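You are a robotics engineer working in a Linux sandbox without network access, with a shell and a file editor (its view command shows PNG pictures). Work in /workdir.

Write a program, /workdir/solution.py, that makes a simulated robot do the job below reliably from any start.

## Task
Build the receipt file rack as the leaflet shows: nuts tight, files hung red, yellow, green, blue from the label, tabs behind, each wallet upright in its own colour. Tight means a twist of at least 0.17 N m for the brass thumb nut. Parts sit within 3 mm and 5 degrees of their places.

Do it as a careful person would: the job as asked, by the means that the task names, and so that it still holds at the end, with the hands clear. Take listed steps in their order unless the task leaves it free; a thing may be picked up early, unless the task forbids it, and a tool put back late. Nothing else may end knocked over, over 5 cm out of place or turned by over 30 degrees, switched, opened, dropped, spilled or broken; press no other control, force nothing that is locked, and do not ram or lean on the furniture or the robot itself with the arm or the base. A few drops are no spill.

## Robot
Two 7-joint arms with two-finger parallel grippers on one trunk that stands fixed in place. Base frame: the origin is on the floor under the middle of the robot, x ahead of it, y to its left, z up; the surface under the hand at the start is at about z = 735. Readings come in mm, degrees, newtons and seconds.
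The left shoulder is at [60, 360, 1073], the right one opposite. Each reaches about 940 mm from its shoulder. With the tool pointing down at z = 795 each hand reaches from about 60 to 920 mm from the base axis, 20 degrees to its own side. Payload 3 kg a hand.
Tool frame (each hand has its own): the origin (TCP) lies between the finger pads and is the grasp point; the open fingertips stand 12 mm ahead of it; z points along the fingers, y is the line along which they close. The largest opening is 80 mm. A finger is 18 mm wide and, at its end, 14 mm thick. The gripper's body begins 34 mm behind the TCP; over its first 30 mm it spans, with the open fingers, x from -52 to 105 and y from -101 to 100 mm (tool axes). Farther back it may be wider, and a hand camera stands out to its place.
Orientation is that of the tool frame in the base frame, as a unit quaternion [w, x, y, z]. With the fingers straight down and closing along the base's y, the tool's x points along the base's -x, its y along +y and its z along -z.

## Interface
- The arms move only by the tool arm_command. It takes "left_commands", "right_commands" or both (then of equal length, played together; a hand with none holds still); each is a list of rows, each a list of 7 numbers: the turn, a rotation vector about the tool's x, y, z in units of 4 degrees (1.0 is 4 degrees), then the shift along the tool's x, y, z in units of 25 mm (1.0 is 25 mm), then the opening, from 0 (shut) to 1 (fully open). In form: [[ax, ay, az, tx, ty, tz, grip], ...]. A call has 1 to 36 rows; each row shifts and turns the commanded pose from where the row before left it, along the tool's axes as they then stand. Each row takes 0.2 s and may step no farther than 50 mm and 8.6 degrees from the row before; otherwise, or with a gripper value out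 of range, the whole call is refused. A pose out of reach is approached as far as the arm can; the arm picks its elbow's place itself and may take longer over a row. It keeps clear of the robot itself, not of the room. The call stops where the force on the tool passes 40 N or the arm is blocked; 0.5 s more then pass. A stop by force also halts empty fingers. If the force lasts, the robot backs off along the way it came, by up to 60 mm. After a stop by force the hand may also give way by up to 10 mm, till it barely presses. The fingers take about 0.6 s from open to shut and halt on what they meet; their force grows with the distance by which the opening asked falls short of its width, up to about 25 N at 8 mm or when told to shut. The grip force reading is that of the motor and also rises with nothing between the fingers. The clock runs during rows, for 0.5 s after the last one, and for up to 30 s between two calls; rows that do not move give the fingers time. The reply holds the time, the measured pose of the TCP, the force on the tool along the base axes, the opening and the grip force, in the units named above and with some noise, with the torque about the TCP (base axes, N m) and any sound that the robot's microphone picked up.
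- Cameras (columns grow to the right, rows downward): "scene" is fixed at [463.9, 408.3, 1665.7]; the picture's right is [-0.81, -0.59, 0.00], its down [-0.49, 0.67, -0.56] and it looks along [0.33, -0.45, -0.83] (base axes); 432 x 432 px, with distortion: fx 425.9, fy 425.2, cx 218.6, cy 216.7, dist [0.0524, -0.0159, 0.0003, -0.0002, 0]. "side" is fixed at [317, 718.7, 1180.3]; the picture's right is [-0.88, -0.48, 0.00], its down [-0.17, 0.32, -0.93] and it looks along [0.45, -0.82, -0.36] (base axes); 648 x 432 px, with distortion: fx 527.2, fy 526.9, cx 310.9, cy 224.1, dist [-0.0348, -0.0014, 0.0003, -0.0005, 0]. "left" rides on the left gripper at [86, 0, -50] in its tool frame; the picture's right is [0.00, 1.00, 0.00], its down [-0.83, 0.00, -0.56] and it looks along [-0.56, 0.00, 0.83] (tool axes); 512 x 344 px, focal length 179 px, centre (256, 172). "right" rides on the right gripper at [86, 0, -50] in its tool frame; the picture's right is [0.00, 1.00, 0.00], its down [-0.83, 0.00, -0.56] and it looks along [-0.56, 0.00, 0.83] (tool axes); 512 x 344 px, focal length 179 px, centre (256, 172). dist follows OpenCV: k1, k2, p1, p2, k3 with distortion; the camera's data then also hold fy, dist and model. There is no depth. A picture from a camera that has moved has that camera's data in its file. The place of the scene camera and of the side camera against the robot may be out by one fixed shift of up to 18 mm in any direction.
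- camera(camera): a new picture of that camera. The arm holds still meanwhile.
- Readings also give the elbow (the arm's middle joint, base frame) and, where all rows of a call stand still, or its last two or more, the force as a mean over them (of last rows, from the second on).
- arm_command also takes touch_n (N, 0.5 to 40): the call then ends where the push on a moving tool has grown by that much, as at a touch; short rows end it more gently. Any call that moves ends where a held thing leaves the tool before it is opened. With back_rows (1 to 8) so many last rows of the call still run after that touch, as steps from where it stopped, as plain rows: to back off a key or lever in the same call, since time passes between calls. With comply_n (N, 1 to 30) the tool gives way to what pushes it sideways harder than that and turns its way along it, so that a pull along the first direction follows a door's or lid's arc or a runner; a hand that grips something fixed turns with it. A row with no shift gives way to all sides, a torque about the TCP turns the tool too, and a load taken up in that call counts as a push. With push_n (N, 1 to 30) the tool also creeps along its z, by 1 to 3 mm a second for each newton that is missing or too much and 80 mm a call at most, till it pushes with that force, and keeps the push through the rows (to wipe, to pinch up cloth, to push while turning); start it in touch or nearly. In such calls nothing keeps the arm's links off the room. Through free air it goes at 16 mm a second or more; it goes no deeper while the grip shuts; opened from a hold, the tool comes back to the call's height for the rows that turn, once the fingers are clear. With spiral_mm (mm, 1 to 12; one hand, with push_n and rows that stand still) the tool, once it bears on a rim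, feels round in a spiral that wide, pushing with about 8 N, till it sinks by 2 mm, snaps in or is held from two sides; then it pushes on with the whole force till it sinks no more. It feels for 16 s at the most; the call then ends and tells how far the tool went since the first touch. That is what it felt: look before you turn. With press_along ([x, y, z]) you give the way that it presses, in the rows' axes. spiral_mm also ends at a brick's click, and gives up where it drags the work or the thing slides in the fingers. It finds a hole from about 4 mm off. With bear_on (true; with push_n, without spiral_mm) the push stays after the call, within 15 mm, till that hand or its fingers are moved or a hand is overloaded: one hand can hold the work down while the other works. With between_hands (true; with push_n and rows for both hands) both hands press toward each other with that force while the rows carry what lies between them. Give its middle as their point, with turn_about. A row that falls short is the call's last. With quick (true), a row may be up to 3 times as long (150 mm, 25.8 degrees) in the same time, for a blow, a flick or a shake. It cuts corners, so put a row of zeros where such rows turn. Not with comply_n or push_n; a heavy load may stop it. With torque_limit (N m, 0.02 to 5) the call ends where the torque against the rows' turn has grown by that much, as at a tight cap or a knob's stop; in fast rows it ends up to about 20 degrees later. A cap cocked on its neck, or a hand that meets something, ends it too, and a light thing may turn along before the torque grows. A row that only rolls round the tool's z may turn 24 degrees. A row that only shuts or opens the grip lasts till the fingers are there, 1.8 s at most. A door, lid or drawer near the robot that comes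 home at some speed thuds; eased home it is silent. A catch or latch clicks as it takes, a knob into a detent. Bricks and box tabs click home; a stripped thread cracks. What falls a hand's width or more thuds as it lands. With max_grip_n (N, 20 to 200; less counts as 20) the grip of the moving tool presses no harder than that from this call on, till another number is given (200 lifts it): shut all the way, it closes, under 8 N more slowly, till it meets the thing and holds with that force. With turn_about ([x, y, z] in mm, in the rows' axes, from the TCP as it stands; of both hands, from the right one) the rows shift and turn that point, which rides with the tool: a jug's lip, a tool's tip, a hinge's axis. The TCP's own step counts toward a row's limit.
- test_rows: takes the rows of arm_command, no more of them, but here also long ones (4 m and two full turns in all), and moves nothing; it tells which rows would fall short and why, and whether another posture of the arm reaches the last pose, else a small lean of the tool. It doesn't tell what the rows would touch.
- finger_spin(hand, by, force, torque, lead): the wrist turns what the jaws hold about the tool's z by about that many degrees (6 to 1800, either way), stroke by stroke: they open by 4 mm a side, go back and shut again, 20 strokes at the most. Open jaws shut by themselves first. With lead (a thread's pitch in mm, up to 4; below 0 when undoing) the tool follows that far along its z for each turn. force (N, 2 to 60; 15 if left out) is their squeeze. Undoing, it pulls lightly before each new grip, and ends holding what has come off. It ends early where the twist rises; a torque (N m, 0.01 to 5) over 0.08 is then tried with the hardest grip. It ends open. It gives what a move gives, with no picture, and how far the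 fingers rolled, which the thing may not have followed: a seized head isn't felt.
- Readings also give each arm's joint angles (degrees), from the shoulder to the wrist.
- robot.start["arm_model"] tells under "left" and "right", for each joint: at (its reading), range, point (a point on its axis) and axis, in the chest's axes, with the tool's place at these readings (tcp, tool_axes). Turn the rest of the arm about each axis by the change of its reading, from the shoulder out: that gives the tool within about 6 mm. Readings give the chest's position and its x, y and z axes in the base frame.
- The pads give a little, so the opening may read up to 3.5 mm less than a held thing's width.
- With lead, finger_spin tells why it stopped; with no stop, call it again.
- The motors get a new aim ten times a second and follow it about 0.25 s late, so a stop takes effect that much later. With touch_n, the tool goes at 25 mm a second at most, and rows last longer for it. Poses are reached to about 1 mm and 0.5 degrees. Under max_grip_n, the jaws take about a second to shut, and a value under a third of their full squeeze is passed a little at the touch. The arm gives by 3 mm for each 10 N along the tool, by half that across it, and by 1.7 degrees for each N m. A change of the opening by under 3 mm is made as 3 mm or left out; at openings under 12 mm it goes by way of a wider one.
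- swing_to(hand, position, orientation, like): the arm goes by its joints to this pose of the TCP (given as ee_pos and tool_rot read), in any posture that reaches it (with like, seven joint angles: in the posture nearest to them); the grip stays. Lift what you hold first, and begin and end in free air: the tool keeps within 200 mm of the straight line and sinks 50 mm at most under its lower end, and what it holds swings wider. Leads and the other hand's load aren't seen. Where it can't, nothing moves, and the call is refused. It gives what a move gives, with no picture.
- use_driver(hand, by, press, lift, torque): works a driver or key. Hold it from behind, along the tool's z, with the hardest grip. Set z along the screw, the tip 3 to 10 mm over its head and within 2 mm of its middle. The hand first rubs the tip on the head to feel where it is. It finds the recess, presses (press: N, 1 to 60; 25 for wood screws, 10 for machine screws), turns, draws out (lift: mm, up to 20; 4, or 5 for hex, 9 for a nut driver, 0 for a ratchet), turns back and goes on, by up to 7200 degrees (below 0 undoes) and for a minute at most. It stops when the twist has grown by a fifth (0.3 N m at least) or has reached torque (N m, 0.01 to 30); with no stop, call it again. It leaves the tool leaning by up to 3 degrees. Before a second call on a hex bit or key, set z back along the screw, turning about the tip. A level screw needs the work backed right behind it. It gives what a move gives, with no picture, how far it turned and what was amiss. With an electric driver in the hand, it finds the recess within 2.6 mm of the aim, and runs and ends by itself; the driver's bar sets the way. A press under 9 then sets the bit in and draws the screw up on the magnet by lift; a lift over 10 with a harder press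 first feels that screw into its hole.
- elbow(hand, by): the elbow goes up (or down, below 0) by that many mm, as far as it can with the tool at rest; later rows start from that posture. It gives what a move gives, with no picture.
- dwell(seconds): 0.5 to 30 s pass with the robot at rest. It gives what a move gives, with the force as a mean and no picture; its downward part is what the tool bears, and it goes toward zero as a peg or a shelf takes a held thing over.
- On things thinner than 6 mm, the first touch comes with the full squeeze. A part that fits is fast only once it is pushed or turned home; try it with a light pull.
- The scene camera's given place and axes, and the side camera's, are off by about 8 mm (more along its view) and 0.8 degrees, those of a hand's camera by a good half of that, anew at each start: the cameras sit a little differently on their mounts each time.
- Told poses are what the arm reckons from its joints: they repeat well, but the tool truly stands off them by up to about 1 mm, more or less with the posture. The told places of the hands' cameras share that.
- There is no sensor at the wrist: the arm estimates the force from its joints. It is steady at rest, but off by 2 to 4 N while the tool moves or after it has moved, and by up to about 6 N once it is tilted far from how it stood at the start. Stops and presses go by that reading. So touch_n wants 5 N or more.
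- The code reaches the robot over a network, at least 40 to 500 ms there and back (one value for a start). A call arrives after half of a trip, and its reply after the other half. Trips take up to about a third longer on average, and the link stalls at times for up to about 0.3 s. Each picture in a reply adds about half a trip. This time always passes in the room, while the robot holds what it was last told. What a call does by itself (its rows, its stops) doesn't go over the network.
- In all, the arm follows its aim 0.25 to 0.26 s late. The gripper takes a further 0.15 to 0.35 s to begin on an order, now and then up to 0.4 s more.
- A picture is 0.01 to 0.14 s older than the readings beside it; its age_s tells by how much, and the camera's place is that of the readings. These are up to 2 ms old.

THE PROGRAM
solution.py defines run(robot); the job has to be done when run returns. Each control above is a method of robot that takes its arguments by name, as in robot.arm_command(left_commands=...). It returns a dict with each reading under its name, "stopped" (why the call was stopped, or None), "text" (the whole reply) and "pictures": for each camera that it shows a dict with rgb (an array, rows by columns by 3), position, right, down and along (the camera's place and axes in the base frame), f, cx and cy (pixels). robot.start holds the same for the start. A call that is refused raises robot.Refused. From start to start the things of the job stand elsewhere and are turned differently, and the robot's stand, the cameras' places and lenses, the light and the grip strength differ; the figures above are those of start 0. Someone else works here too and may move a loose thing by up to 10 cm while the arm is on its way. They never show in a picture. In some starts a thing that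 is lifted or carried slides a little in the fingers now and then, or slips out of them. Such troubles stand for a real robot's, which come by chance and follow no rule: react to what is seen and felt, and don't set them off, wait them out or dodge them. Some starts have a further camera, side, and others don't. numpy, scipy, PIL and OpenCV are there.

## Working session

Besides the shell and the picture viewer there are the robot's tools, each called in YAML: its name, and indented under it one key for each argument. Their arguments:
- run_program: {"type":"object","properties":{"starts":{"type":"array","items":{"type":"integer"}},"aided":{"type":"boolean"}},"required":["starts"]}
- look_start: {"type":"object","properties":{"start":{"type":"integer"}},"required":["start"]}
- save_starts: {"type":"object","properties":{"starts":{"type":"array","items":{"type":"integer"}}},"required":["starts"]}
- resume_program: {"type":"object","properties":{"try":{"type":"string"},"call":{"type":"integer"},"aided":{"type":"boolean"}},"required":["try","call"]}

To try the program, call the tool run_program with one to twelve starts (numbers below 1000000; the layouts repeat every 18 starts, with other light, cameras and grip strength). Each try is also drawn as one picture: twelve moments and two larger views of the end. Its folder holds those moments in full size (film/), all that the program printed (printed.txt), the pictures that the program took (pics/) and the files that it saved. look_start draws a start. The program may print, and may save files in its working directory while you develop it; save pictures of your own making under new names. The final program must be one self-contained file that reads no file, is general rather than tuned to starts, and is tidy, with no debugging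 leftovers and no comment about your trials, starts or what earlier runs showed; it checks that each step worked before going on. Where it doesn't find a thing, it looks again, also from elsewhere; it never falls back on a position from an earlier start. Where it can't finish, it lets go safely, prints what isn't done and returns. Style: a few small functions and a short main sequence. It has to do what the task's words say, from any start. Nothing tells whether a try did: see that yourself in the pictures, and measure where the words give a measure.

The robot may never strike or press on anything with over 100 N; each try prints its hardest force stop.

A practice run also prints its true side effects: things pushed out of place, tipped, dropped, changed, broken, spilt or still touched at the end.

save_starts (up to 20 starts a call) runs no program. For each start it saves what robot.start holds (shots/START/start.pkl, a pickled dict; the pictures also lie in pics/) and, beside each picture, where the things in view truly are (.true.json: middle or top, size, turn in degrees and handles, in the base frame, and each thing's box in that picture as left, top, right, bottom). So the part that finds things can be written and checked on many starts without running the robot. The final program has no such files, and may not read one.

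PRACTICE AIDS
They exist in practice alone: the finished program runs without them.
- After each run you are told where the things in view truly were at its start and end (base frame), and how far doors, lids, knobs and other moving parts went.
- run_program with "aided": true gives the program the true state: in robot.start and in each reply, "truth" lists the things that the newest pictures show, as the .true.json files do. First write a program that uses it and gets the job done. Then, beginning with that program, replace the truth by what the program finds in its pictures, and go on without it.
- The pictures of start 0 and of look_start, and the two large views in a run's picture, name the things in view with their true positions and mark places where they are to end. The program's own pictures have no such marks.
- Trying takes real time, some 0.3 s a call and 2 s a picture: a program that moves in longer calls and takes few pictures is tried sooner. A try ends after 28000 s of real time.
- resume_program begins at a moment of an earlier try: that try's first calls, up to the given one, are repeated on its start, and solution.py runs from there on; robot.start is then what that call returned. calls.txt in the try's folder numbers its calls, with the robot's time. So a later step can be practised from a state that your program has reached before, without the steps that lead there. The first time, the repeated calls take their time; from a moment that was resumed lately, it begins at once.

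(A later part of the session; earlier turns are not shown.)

```bash
cd /workdir && cat src/30_job.py src/40_weight.py src/50_posts.py src/55_rails.py
```

```text
# ---------------------------------------------------------------- finding and handling parts

class Job:
    """The two arms and what is known of the parts."""

    def __init__(self, robot):
        self.robot, self.left, self.right = robot, Arm(self, robot, "left"), Arm(self, robot, "right")
        self.base = self.kit = None                     # the base's pose now and at first
        self.stock, self.fitted = [], []                # (part, pose): in the room, and on the base
        self.part = self.origin = self.loose = None     # the part in work, where it was kept and where it is

    def use(self, arm):
        """Clears the middle for one arm."""
        park(self.left if arm is self.right else self.right)
        if abs(arm.joints[0]) > 70:
            park(arm)
        return arm

    def elbow_room(self, arm):
        """How far the elbow may swing out before the arm comes near the wall on the right."""
        return arm.elbow[1] - (-420 if self.kit is None else self.kit[1, 3] - 480)

    def others(self):
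        """All parts but the one in work, with their poses."""
        return [(BASE, self.base), *self.stock, *((part, self.base @ T) for part, T in self.fitted)]


def park(arm):
    home = hand(480, arm.side * 350, 1040)
    if distance(arm.aim, home) > 60:
        arm.move(raised(arm.aim, 1000), moved(home, (100, -50 * arm.side, 20)))
    if distance(arm.aim, home) > 5 or abs(arm.joints[0]) > 25:
        arm.swing(home)


def reachable(arm, choices, tool=lambda T: T):
    """The first choice that the arm reaches with ease, or else the last."""
    return next((choice for choice in choices if arm.slack(tool(choice)) > 5), choices[-1])


def locate(view, part, guess, ranges):
    """The pose of a part that stands on a level surface near a guess, or None."""
    T, full = search(view, part, guess, ranges)
    edges = part.edges(T, view)
    x, share = fit([view], lambda x, _: placed(edges, T @ pose(x[0], x[1], 0, x[2])), (3, 3, 3), (3, 2, 1.5))
    T = T @ pose(x[0], x[1], 0, x[2])
    note("locate", part.name, view.call, six(T)[:4], full, share)  #dev
    return T if min(full, share) > .4 and full + share > 1.1 else None


def seek(arm, part, guess, ranges, stand):
    """Looks for a part from a stand and, if need be, from beside it."""
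    for aside in ((0, 0, 0), (-30, 50, 30), (-30, -50, 30)):
        arm.move(moved(stand, aside))
        T = locate(arm.look(), part, guess, ranges)
        if T is not None:
            return T
    raise Trouble(f"the {part.name} is not in sight")


def grasp(job, arm, T, grip, rise=20., thickness=None):
    """Comes down on the part with the hand at grip in the part's frame, and takes hold."""
    job.loose = T
    arm.move(moved(T @ grip, (0, 0, rise)), within=1.5)
    if arm.feel(T @ grip, 6, 5):
        raise Trouble(f"the fingers came down on the {job.part.name}")
    arm.shut(thickness or job.part.thickness, grip)


def holding_at(arm, T):
    """The tool pose that puts the held part at T."""
    return T @ inv(arm.load)


def sight(job, arm):
    """Measures how the held part sits in the fingers; it may have slid down and turned since it was taken."""
    def refined(T, spans, slack=1.):
        edges = part.edges(T, view)
        x, share = fit([view], lambda x, _: placed(edges, T @ pivot @ pose(*x) @ inv(pivot)),
                       (along / 4, 1, slack * min(down, 10) / 3, .3, slack * pitch / 4, 1), spans)
        return share + .06 * (slack < 1), T @ pivot @ pose(*x) @ inv(pivot)

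    view, part, T, pivot = arm.look(), job.part, arm.tool @ arm.load, pose(*at(inv(arm.load)))
    along, down, pitch = part.play
    found, _ = search(view, part, T @ pose(z=-.45 * down), [(along, 1), FIX, (.63 * down, 1), FIX, (pitch, 1)], pivot)
    share, T = max(refined(T, (3, 2, 2), .2), refined(T, (10, 6, 3, 2)), refined(T, (4, 3, 2)),
                   refined(found, (3, 2, 2)), key=lambda fit: fit[0])
    note("sight", part.name, view.call, six(inv(arm.tool @ arm.load) @ T), share)  #dev
    if share < .4:
        raise Trouble(f"the {part.name} cannot be made out in the fingers")
    arm.load = inv(arm.tool) @ T
    view.blocks.append((part.shape, T))
    return view


def probe(arm, point, pitch=15.):
    """Lowers the shut fingertips on a point and tells by how much the surface lies higher."""
    touch = hand(*point + (0, 0, 12 * np.cos(np.radians(pitch)) + 9 * np.sin(np.radians(pitch))), 0, pitch)
    arm.grip = 0.
    arm.move(raised(touch, arm.aim[2, 3]), moved(touch, (0, 0, 14)), within=1.5)
    if not arm.feel(moved(touch, (0, 0, -9)), 5, 2):
        raise Trouble("a part is not where it was seen")
    return arm.tool[2, 3] - touch[2, 3]


def drag(arm, top, by, force):
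    """Slides a flat part along under the shut fingertips."""
    probe(arm, top, 25)
    arm.press(arm.aim, force)
    arm.press(moved(arm.aim, by), force)
    arm.glide(moved(arm.aim, (0, 0, 10)), moved(arm.aim, (0, 0, 120)))


# ---------------------------------------------------------------- keeping clear

HAND = np.array([block((-28, 28), (-103, 103), (-100, -35)), block((-55, -26), (-20, 20), (-100, -32)),
                 block((26, 107), (-22, 22), (-80, -43)), block((-55, 55), (-55, 55), (-260, -100))])


def hand_blocks(tool, opening):
    """Boxes round the body, the camera, the wrist and the fingers."""
    fingers = [block((-10, 10), side * (opening / 2 + vec(0, thick)), zs) for side in (1, -1)
               for thick, zs in ((14.5, (-8, 12.5)), (20, (-20, -8)), (28, (-37, -20)))]
    return apply(tool, [*HAND, *fingers])


def obstacles(job):
    return np.array([*apply(job.kit, FURNITURE), *(apply(T, part.bulk) for part, T in job.others())])


def collide(ones, others):
    """Whether any of some boxes overlaps any of some others."""
    a, b = np.broadcast_arrays(ones.reshape(-1, 1, 8, 3), others.reshape(1, -1, 8, 3))
    first, second = (corners[:, :, [1, 3, 4]] - corners[:, :, :1] for corners in (a, b))
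    crossed = np.cross(first[:, :, :, None], second[:, :, None]).reshape(*a.shape[:2], 9, 3)
    a, b = (corners @ np.concatenate([first, second, crossed], 2).swapaxes(2, 3) for corners in (a, b))
    return not np.all(np.any((a.min(2) > b.max(2)) | (b.min(2) > a.max(2)), -1))


def off_wall(job, tool):
    """By how much the forearm keeps off the wall on the right."""
    return (at(tool) - 207 * tool[:3, 2])[1] - job.kit[1, 3] + 480


def fits(job, arm, tool, opening, things):
    """Whether the arm can hold the hand at a pose without touching the things."""
    heading = np.degrees(np.arctan2(*(at(tool) - arm.shoulder)[1::-1]))
    return (arm.slack(tool) > 3 and -150 < arm.side * (yaw_of(tool @ DOWN) - heading) < 112 and tool[0, 2] < .6
            and arm.side * tool[1, 3] > -180 and off_wall(job, tool) > 0
            and not collide(hand_blocks(tool, opening), things))


def route(job, arm, start, end, opening, things, load=None):
    """The two corners of the lowest way up, across and down for the hand and its load, or None."""
    def clear(tool, load):
        return fits(job, arm, tool, opening, things) and (
            load is None or not collide(apply(moved(tool @ load, (0, 0, -10)), job.part.bulk), things))

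    for height in np.arange(min(start[2, 3], end[2, 3]), 1120, 25):
        up, down = (raised(T, max(height, T[2, 3] + 22)) for T in (start, end))
        if not (clear(end, None) and clear(down, None)):
            return None
        if all(clear(blend(up, down, share), load) for share in np.linspace(0, 1, 30)):
            return up, down


# ---------------------------------------------------------------- the base and the stock

def calibrate(job, arm):
    """Finds the base and, from several views of it, how the hand camera sits on its mount."""
    arm.grip = 80.
    job.use(arm).move(raised(arm.aim, 1000), hand(580, arm.side * 20, 1060))
    arm.white = arm.white * arm.look().grey(vec(650, 0, MAT) + grid((70, 4), (500, 4), FIX))
    base = job.base
    if base is None:
        base = seek(arm, BASE, pose(780, 0, MAT + 22), [(150, 10), (200, 10), FIX, (30, 6), FIX], arm.aim)
    views = []
    for x, y, z, yaw, pitch in ((-120, 50, 200, 0, 0), (-80, 90, 200, -90, 0), (-130, 30, 210, 45, 0),
                                (-60, 20, 200, 0, 35), (-90, 20, 95, 0, 10)):
        arm.move(hand(*at(base) + (x, arm.side * y, z), arm.side * yaw, pitch))
        views.append(arm.look())

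    def model(x, view):
        view.remount(x[:6])
        return placed(BASE_EDGES, moved(base @ pose(*x[6:10]), x[10:].reshape(-1, 3)[views.index(view)]))

    x, share = fit(views, model, (5, 5, 5, .5, .5, .5, 20, 20, .7, 5) + 15 * (.3,), (12, 8, 5, 3, 2, 2))
    note("calibrate", x[:10], share)  #dev
    if share < .6:
        job.base = None
        raise Trouble("the pictures of the base do not agree")
    seen = base @ pose(*x[6:10])
    if job.base is None or np.linalg.norm(x[6:8]) > 4:
        job.base = moved(seen, (0, 0, -x[8]))
    if job.kit is None:
        job.kit = job.base
    arm.mount, arm.bias = x[:6], at(seen) - at(job.base)
    arm.aim = moved(arm.aim, -arm.bias)


def find_base(job, view, doubt=10.):
    """Corrects the base's pose from a view."""
    def refined(T):
        x, share = fit([view], lambda x, _: placed(BASE_EDGES, T @ pose(*x)),
                       (doubt, doubt, .05, doubt / 2), (min(8, 2 * doubt), 4, 3, 2, 2))
        note("base", view.call, six(T @ pose(*x))[:4], share)  #dev
        return T @ pose(*x), share

    view.blocks += [(part.shape, job.base @ T) for part, T in job.fitted]
    base, share = refined(job.base)
    if share < .5:
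        base, share = refined(search(view, BASE, job.base, [(100, 5), (100, 5), FIX, (20, 4), FIX])[0])
    if share < .5:
        raise Trouble("the base is not in sight")
    job.base = base


def draw_base(job):
    """Pulls the base up to the rests of the rails, which brings its rear within reach."""
    arm = job.use(job.left if job.base[1, 3] > 0 else job.right)
    arm.grip = 80.
    for _ in range(3):
        arm.move(raised(arm.aim, MAT + 132), job.base @ hand(-70, 0, 110, 0, 10))
        find_base(job, arm.look())
        if job.base[0, 3] < job.kit[0, 3] - 20:
            return
        inside = job.base @ hand(*POCKET + (-6, 0, 5), 0, 18)
        arm.move(moved(inside, (0, 0, 20)))
        if arm.feel(inside):
            continue
        arm.feel(shifted_to(inside, job.kit[0, 3] - 19, inside[1, 3]), 20)
        job.base = moved(job.base, (min(0, arm.tool[0, 3] - inside[0, 3] + 12.5), 0, 0))
        arm.move(moved(arm.aim, (4, 0, 0)), moved(arm.aim, (4, 0, 30)))
    raise Trouble("the base does not come forward")


def take_stock(job):
    """Notes where the posts and the rails are kept, and finds each file and each wallet by its colour."""
    job.stock = [*((POST, job.kit @ pose(x, -182, POST_TOP - 6)) for x in (-80, -25, 30, 85)),
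                 *((RAIL, job.kit @ pose(x, 0, -8, 90)) for x in (-190, -143))]
    for arm, parts, row in ((job.left, FILES, pose(0, 300, 103)), (job.right, WALLETS, pose(0, -320, 114))):
        stand = job.kit @ row @ hand(-100, 0, 130, 0, 10)
        job.use(arm).move(raised(arm.aim, 1000), stand)
        for part in parts.values():
            job.stock.append((part, seek(arm, part, job.kit @ row, [(100, 5), (200, 4), FIX, (20, 5), FIX], stand)))


# ---------------------------------------------------------------- weight

WEIGHT_GRIP = hand(-8, 0, -2, 0, 22)


def take_weight(job, arm):
    """Picks the weight up, after sliding it out from where the wallets or the wall hinder the arm."""
    arm.grip = 80.
    T = seek(arm, WEIGHT, job.loose, [(130, 6), (220, 6), FIX, (90, 9), FIX], hand(560, job.loose[1, 3], 1000))
    for _ in range(5):
        T = T if abs(yaw_of(T) + 15) < 90 else T @ pose(yaw=180)
        tool = T @ WEIGHT_GRIP
        by = vec(min(0, job.kit[0, 3] - 87 - apply(tool, HAND[:3, 0])[..., 0].max()), max(0, 25 - off_wall(job, tool)), 0)
        hindered = np.linalg.norm(by) > 3
        if hindered:
            arm.move(hand(*at(T) + (-20, 0, 130), 0, 15))
        else:
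            arm.move(moved(tool, (0, 0, 160)), moved(tool, (0, 0, 90)))
        seen = seek(arm, WEIGHT, T, [(110, 5), (110, 5), FIX, (90, 9), FIX], arm.aim)
        if distance(seen, T) > 12 or abs(yaw_of(inv(T) @ seen)) > 8:
            arm.move(raised(arm.aim, 930))
        elif hindered:
            drag(arm, at(seen), by + 4 * unit(by), 18)
            seen, arm.grip = moved(seen, by), 80.
        else:
            return grasp(job, arm, seen, WEIGHT_GRIP)
        T = seen
    raise Trouble("the weight cannot be got at")


def carry_weight(job, arm, seat):
    """Goes round the posts, over the rails, to just above the pocket."""
    lane = job.kit @ pose(-205, -40, 70)
    arm.glide(raised(arm.aim, lane[2, 3] - 33), step=15)
    arm.glide(shifted_to(arm.aim, lane[0, 3], arm.aim[1, 3]), shifted_to(arm.aim, *at(lane)[:2]),
              shifted_to(holding_at(arm, moved(seat, (0, 0, 36))), lane[0, 3], lane[1, 3] + 60), step=25)


def lower_weight(job, arm):
    """Dips one corner of the held weight into the pocket, nests it there, and levels the rest."""
    def corner(x, y, z, pitch, tip):
        return holding_at(arm, job.base @ pose(*POCKET + (x - 25.7, y - 65.7, z), 0, pitch)
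                          @ pose(0, 0, 0, 90, tip) @ pose(65, -25, 30))

    for _ in range(3):
        arm.move(corner(3, 4, 20, 8, 3), corner(3, 4, 7, 8, 3), step=25)
        sight(job, arm)
        arm.move(corner(3, 4, 5, 8, 3), within=1.5)
        if not arm.feel(corner(3, 4, -4, 8, 3)):
            arm.glide(corner(3, -1, -4, 8, 3), corner(3, -.5, -4, 8, 0), corner(-.7, -.5, -4, 8, 0), step=2, turn=1)
            pitch = reachable(arm, (2, 3, 4, 5, 6, 7, 8), lambda pitch: corner(0, 0, -11, pitch, 0))
            arm.feel(corner(-.3, 0, -10.5, pitch, 0), 8, 1)
            arm.open(64)
            return arm.move(moved(arm.aim, (0, 0, 40)))
    raise Trouble("the weight does not go into its pocket")


def set_weight(job):
    arm = job.use(job.right)
    arm.grip = 80.
    arm.move(raised(arm.aim, 950), job.base @ hand(-70, 0, 130, 0, 10))
    find_base(job, arm.look())
    seat = pose(*POCKET + (0, 0, 14), 90)
    if distance(job.loose, job.base @ seat) > 8:
        arm.move(hand(560, job.base[1, 3] - 100, 1000))
        take_weight(job, arm)
        carry_weight(job, arm, job.base @ seat)
        lower_weight(job, arm)
    arm.move(job.base @ hand(*at(seat) + (-15, 0, 50), 0, 20))
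    high = probe(arm, apply(job.base, at(seat) - (5, 0, 0)), 20)
    note("weight high", high)  #dev
    arm.glide(moved(arm.aim, (0, 0, 40)))
    if abs(high) > 2.5:
        raise Trouble("the weight does not lie flat in its pocket")
    return seat


# ---------------------------------------------------------------- posts

POST_GRIP = hand(0, 0, -18, 0, 28)


def take_post(job, arm):
    """Takes the standing post, whose lowest part may be hidden, and lifts it clear."""
    T, arm.grip = job.loose, 40.
    job.use(arm).move(raised(arm.aim, 950), raised(moved(T @ POST_GRIP, (-35, 0, 0)), 950))
    arm.move(moved(T @ POST_GRIP, (-35, 0, 10)))
    view = arm.look()
    edges = POST.edges(T, view)[:-8]
    x, share = fit([view], lambda x, _: placed(edges, T @ pose(x[0], x[1], 0, 0, x[2], x[3])),
                   (1.5, 4, .4, .4), (6, 4, 3, 2))
    note("post", view.call, x, share)  #dev
    if share < .45:
        raise Trouble("no post stands where one was expected")
    arm.move(T @ pose(x[0], x[1]) @ POST_GRIP, within=1.2)
    arm.shut(POST.thickness, POST_GRIP)
    arm.glide(moved(arm.aim, (0, 0, 18)), step=5)
    arm.glide(raised(arm.aim, MAT + 181))


def plant_post(job, arm, socket):
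    def above(height, inward=0.):
        return holding_at(arm, job.base @ pose(*socket + (0, -inward * np.sign(socket[1]), 152 + height)))

    for _ in range(3):
        arm.move(above(25, 15), step=30)
        find_base(job, sight(job, arm), 2)
        arm.move(above(8), above(3), within=1)
        if arm.feel(above(-14), 5, 2):
            arm.press(arm.aim, 10, spiral_mm=3)
        arm.press(arm.aim, 15)
        rest = arm.tool[2, 3] - above(-16)[2, 3]
        note("post rest", rest)  #dev
        if abs(rest) < 7:
            arm.open(34)
            job.loose = job.base @ pose(*socket + (0, 0, POST_TOP))
            return arm.glide(moved(arm.aim, (-10, 0, 55)))
        arm.move(above(25))
    raise Trouble("a post does not go into its socket")


def set_post(job, socket):
    """The far left socket is out of the right arm's reach, so its post goes by way of the near one."""
    if socket is FAR_LEFT and job.loose[1, 3] < job.base[1, 3] + 40:
        take_post(job, job.right)
        plant_post(job, job.right, NEAR_LEFT)
    arm = job.left if socket[1] > 0 and job.loose[1, 3] >= job.base[1, 3] + 40 else job.right
    take_post(job, arm)
    plant_post(job, arm, socket)
    return pose(*socket + (0, 0, POST_TOP))


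# ---------------------------------------------------------------- rails

RAIL_GRIP = hand(0, 0, 0)


def take_rail(job, arm):
    """Takes the rail off its rests, after sliding it away from the base if need be."""
    T, clear = pose(*at(job.loose), yaw_of(job.kit) - 90 * arm.side), job.base[0, 3] - 144
    for _ in range(3):
        arm.grip = 26.
        arm.move(raised(arm.aim, 980), raised(T @ RAIL_GRIP, 980))
        T = seek(arm, RAIL, T, [(30, 3), (21, 3), FIX, (12, 3), FIX], T @ hand(0, 0, 110))
        if T[0, 3] < clear + 6:
            grasp(job, arm, T, RAIL_GRIP)
            arm.glide(moved(arm.aim, (0, 0, 12)), step=6)
            return arm.glide(moved(arm.aim, (0, 0, 190)), step=30)
        arm.move(hand(*at(T) + (-50, 0, 210), -90 * arm.side), hand(*at(T) + (-40, 0, 210), 0, 25),
                 hand(*at(T) + (-40, 0, 60), 0, 25))
        drag(arm, at(T), X * (clear - T[0, 3]), 6)
        T = job.loose = shifted_to(T, clear, T[1, 3])
    raise Trouble("a rail cannot be got at")


def set_rail(job, arm):
    seat = pose(0, 106 * arm.side, RAIL_TOP)

    def above(height):
        return holding_at(arm, job.base @ moved(seat, (0, 0, height)))

    take_rail(job, job.use(arm))
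    arm.move(above(50), above(19))
    for _ in range(3):
        find_base(job, sight(job, arm), 2)
        arm.move(above(16), within=1)
        if arm.feel(above(1), 5, 2):
            arm.press(arm.aim, 10, spiral_mm=2)
        arm.press(arm.aim, 10)
        rest = arm.tool[2, 3] - max(above(0)[2, 3], job.base[2, 3] + RAIL_TOP)
        note("rail rest", rest)  #dev
        if rest < 2:
            arm.open(30)
            arm.glide(moved(arm.aim, (0, 0, 40)))
            return seat
        arm.move(above(19))
    raise Trouble("a rail does not go over its studs")
```

```bash
cd /workdir && cat src/60_nuts.py src/70_files.py src/80_wallets.py
```

```text
# ---------------------------------------------------------------- nuts

THREAD = 6.2                    # length of the thread that a nut runs down, at 1 mm a turn
LEAN = 25.                      # pitch of the hand with which the far nuts are within reach
HANDOVER = pose(-170, 0, -8)    # a place between the rests that both arms reach


def nut_grip(yaw=0., pitch=LEAN):
    return hand(0, 0, 2.5, yaw, pitch)


def take_nut(job, arm, ranges):
    """Takes a nut from the mat, with the fingers turned so that they miss its neighbours, and lifts it."""
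    def crowding(yaw):
        tips = apply(pose(*at(T), yaw), np.vstack([grid((10, 2), (7, 2), FIX) + y * Y for y in (-23, 23)]))
        return (arm.view.pick(brass, tips).mean() + abs(yaw) / 2000
                + (not fits(job, arm, pose(*at(T), yaw) @ nut_grip(), arm.grip, obstacles(job))))

    arm.grip, T = 29., job.loose
    job.use(arm).move(raised(arm.aim, 960), hand(590, T[1, 3], 960))
    T = seek(arm, NUT, pose(*at(T)), ranges, hand(590, T[1, 3], 930))
    T = seek(arm, NUT, T, [(10, 2), (10, 2), FIX, FIX, FIX], moved(T @ nut_grip(), (-25, 0, 55)))
    brass = arm.view.likeness("brass")
    note("crowd", vec(*map(crowding, range(-50, 51, 10))))  #dev
    grasp(job, arm, pose(*at(T), min(range(-50, 51, 10), key=crowding)), nut_grip())
    arm.glide(moved(arm.aim, (0, 0, 20)), hand(job.kit[0, 3] - 190, T[1, 3], MAT + 45, 0, LEAN), step=25)


def fetch_nut(job, arm, socket):
    """The nuts lie on the left; for the right arm, the left one puts one down between the rests.

    A nut is carried round the open files, not over them.
    """
    place, carrier = job.kit @ HANDOVER, job.left
    if arm is job.left or distance(job.loose, place) > 30:
        take_nut(job, carrier, [(40, 4), (130, 4), FIX, FIX, FIX])
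    if carrier.holding and arm is job.right:
        carrier.glide(holding_at(carrier, moved(place, (0, 0, 28))), holding_at(carrier, moved(place, (0, 0, 10))), step=25)
        carrier.feel(holding_at(carrier, moved(place, (0, 0, -3))))
        carrier.open(36)
    if arm is job.right:
        take_nut(job, arm, [(20, 4), (20, 4), FIX, FIX, FIX])
    before = shifted_to(arm.aim, arm.aim[0, 3], apply(job.base, socket)[1])
    arm.glide(before, raised(before, 960), step=30)


def wrench(job, arm, socket, height, share, pitch):
    """The hand on a nut at that height, at a share from 1 to -1 of the widest stroke that it reaches."""
    point = apply(job.base, socket + (0, 0, height))
    heading = np.degrees(np.arctan2(*(point - arm.shoulder)[1::-1]))
    swing = reachable(arm, range(60 if pitch else 90, 19, -2), lambda swing: pose(*point) @ nut_grip(heading + swing, pitch))
    return pose(*point) @ nut_grip(heading + share * swing, pitch)


def stroke(arm, end, back):
    """Grips, turns to the end pose, lets go and turns back; all about the upright through the nut."""
    rows, turn = [], 8.5 if end[2, 2] > -.99 else 20
    for grip, target in ((0., arm.aim), (0., end), (0., end), (32., end), (32., back)):
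        arm.grip = grip
        rows += arm.rows([target], turn=turn)
    arm.part_with()
    if arm.send(rows):
        raise Trouble("the hand met something while it turned a nut")


def nut_height(job, arm, socket, height):
    """Measures how high a nut stands on its stud."""
    view = arm.look()
    T, full = search(view, NUT, pose(*apply(job.base, socket + (0, 0, height)), yaw_of(arm.tool)),
                     [FIX, (2, 1), (6, 1), FIX, FIX])
    edges = NUT.edges(T, view)
    x, share = fit([view], lambda x, _: placed(edges, T @ pose(*x)), (.08, 1, 1), (3, 2, 1.5))
    note("nut", view.call, at(inv(job.base) @ T @ pose(*x)) - socket, full, share)  #dev
    if full < .6 or share < .4:
        raise Trouble("the nut is not on its stud")
    return at(inv(job.base) @ T @ pose(*x))[2]


def twist(arm):
    """Turns the nut on in small steps, and measures the most that it holds against the fingers."""
    arm.shut(NUT.thickness, nut_grip())
    arm.holding, readings = False, []
    for _ in range(8):
        arm.glide(about(at(arm.aim), -5 * Z) @ arm.aim)
        readings.append(arm.torque @ arm.tool[:3, 2])
    arm.open(32)
    note("twist", vec(*readings), arm.torque @ arm.tool[:3, 2])  #dev
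    return (arm.torque @ arm.tool[:3, 2] - min(readings)) / -arm.tool[2, 2]


def start_nut(job, arm, socket):
    """Sets the held nut on its stud and gives it a first turn."""
    def hold(height, share):
        return moved(wrench(job, arm, socket, NUT_TOP + THREAD + height, share, LEAN), (0, 0, slid))

    slid = 0
    arm.move(hold(35, 0), hold(14, 0))
    find_base(job, sight(job, arm), 2)
    slid = at(inv(arm.load) @ inv(nut_grip()))[2]
    arm.move(hold(5, .8), within=1)
    arm.feel(hold(-4, .8), 5, 2)
    note("nut on", at(inv(job.base) @ arm.tool @ arm.load) - socket, slid)  #dev
    stroke(arm, hold(-.5, -1), hold(0, 0))


def tighten(job, arm, socket):
    """Runs a nut down its stud, till it sits on the rail and holds the twist."""
    height, pitch = NUT_TOP + THREAD, LEAN if socket[0] > 0 else 0

    def hold(share):
        return wrench(job, arm, socket, height, share, pitch)

    for _ in range(12):
        arm.move(wrench(job, arm, socket, height, 0, LEAN))
        height = max(NUT_TOP, nut_height(job, arm, socket, height))
        arm.move(hold(1), within=1.5)
        if height < NUT_TOP + .7:
            for _ in range(2):
                stroke(arm, hold(-1), hold(1))
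            if twist(arm) > .24:
                return arm.move(moved(arm.aim, (0, 0, 30)), hand(*at(arm.aim) + (-60, 0, 60), 0, 15))
        for _ in range(7):
            if height > NUT_TOP + .2:
                height -= (yaw_of(hold(1)) - yaw_of(hold(-1))) / 360
                stroke(arm, hold(-1), hold(1))
    raise Trouble("a nut does not become tight")


def set_nut(job, socket):
    arm, seat = job.left if socket[1] > 0 else job.right, pose(*socket + (0, 0, NUT_TOP))
    if distance(job.loose, job.base @ seat) > 12:
        fetch_nut(job, arm, socket)
        start_nut(job, arm, socket)
    else:
        arm.grip = 32.
        job.use(arm).move(raised(arm.aim, 980), wrench(job, arm, socket, NUT_TOP + 50, 0, LEAN))
    tighten(job, arm, socket)
    return seat


# ---------------------------------------------------------------- files

def hung(x):
    return pose(x, 0, FILE_TOP, -90)


def find_in_row(job, arm):
    """Has a close look at the file or wallet that is next."""
    stand = pose(*at(job.loose)) @ hand(-60, 0, 70, 0, 15)
    arm.move(raised(arm.aim, 1000), raised(stand, 1000))
    return seek(arm, job.part, job.loose, [(30, 3), (30, 3), FIX, (21, 3), FIX], stand)


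def take_file(job, arm):
    """Pinches the file's rear wall; the foremost file, which has no room behind it, by its front wall."""
    arm.grip = 13.
    T, grip = find_in_row(job, arm), hand(-15, -14 if job.part is FILES["red"] else 14, -3, 0, 10)
    arm.move(raised(T @ grip, arm.aim[2, 3]))
    grasp(job, arm, T, grip, 38, 2)
    arm.glide(moved(arm.aim, (0, 0, 15)), step=8)
    arm.glide(moved(arm.aim, (0, 0, 188)), step=25)


def over(job, arm, seat, height):
    """The tool pose that holds a part above its seat; its top leans toward the robot if the reach asks for that."""
    T = job.base @ moved(seat, (0, 0, height))
    foot = apply(T, job.part.shape[1].mean(0))
    return reachable(arm, [holding_at(arm, about(foot, -lean * Y) @ T) for lean in np.arange(0, 12, .5)])


def hang_file(job, arm, seat):
    arm.move(over(job, arm, seat, 157), step=25, turn=6)
    sight(job, arm)
    arm.move(over(job, arm, seat, 152), within=1.5)
    if arm.feel(over(job, arm, seat, 80), 5, 5) or arm.feel(over(job, arm, seat, 10), 5, 5):
        raise Trouble("a file does not go in between the rails")
    arm.move(arm.aim, within=1)
    arm.feel(over(job, arm, seat, -4), 5, 2)
    note("hang", six(inv(job.base) @ arm.tool @ arm.load))  #dev
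    arm.open(10)
    arm.move(moved(arm.aim, (0, 0, 45)))


def see_filed(job, arm, guess):
    """The pose, on the base, of the file or wallet that is about at a guess."""
    arm.move(raised(arm.aim, 975), job.base @ hand(guess[0, 3] - 20, 0, FILE_TOP + 65, 0, 33))
    view = arm.look()
    T, full = search(view, job.part, job.base @ guess, [(4, 2), (16, 2), FIX, (4, 2), FIX])
    edges = job.part.edges(T, view)
    error, share = fit([view], lambda x, _: placed(edges, T @ pose(*x)), (2, 2, .05, 2, 1, .3), (3, 2, 1.5))
    note("file", view.call, six(inv(job.base) @ T @ pose(*error)), full, share)  #dev
    if full < .6 or share < .4:
        raise Trouble(f"the {job.part.name} does not hang on the rails")
    return inv(job.base) @ T @ pose(*error)


def push_file(job, arm, start, end):
    """Slides a hung file back along the rails with the tips of the open fingers."""
    def touching(x):
        return job.base @ hand(x - 30, 0, FILE_TOP - 1, 0, 30)

    arm.grip = 80.
    arm.move(moved(touching(start - 10), (0, 0, 50)), touching(start - 10), within=1.5)
    arm.feel(touching(end), 8, 4)
    job.loose = job.base @ hung(at(inv(job.base) @ arm.tool)[0] + 30)
    arm.glide(touching(end - 12))


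def set_file(job):
    """Hangs the file at the front, where the arm reaches, and pushes it back to its place."""
    arm, place, beyond = job.use(job.left), PLACES[job.part.colour], 1.
    arm.move(raised(arm.aim, 1000), job.base @ hand(-90, 0, 230, 0, 15))
    find_base(job, arm.look())
    if job.loose[2, 3] < job.base[2, 3] + FILE_TOP - 20:
        take_file(job, arm)
        hang_file(job, arm, hung(min(place, -45)))
    for _ in range(4):
        T = see_filed(job, arm, hung(at(inv(job.base) @ job.loose)[0]))
        if T[0, 3] > place - 1.3:
            return T
        push_file(job, arm, T[0, 3], place + beyond)
        beyond += 1
    raise Trouble(f"the {job.part.name} does not slide to its place")


# ---------------------------------------------------------------- wallets

WALLET_GRIP = hand(-65, 0, 0, 0, 35)


def take_wallet(job, arm):
    arm.grip = 28.
    T = find_in_row(job, arm)
    arm.move(raised(T @ WALLET_GRIP, arm.aim[2, 3]))
    grasp(job, arm, T, WALLET_GRIP, 25)
    arm.glide(moved(arm.aim, (0, 0, 20)), step=8)
    arm.glide(moved(arm.aim, (0, 0, 195)), step=25)


def file_wallet(job, arm, seat, clear):
    """Lowers the held wallet into its file, till the fingertips are just above a height."""
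    start = over(job, arm, seat, 165)
    arm.move(moved(start, (-40, -50, 0)), start, step=25, turn=6)
    sight(job, arm)
    arm.move(over(job, arm, seat, 150), within=1.5)
    end = max(0, job.base[2, 3] + clear + 16.5 - over(job, arm, seat, 0)[2, 3])
    for height in np.linspace(150, end, 5)[1:]:
        if arm.feel(over(job, arm, seat, height), 5, 5):
            raise Trouble("a wallet does not go into its file")
    arm.move(arm.aim, within=.8)
    note("wallet", six(inv(job.base @ seat) @ arm.tool @ arm.load))  #dev
    arm.open(18)
    arm.move(moved(arm.aim, (0, 0, 45)))


def set_wallet(job):
    arm, colour = job.use(job.right), job.part.colour
    place = next(T for part, T in job.fitted if part is FILES[colour])
    seat = pose(*at(place)[:2], WALLET_TOP, 90)
    take_wallet(job, arm)
    file_wallet(job, arm, seat, FILE_TOP + 22 * (colour == "blue"))
    arm.move(job.base @ hand(seat[0, 3] - 20, 0, FILE_TOP + 75, 0, 33))  #dev
    note("filed", arm.look().call)  #dev
    return seat
```

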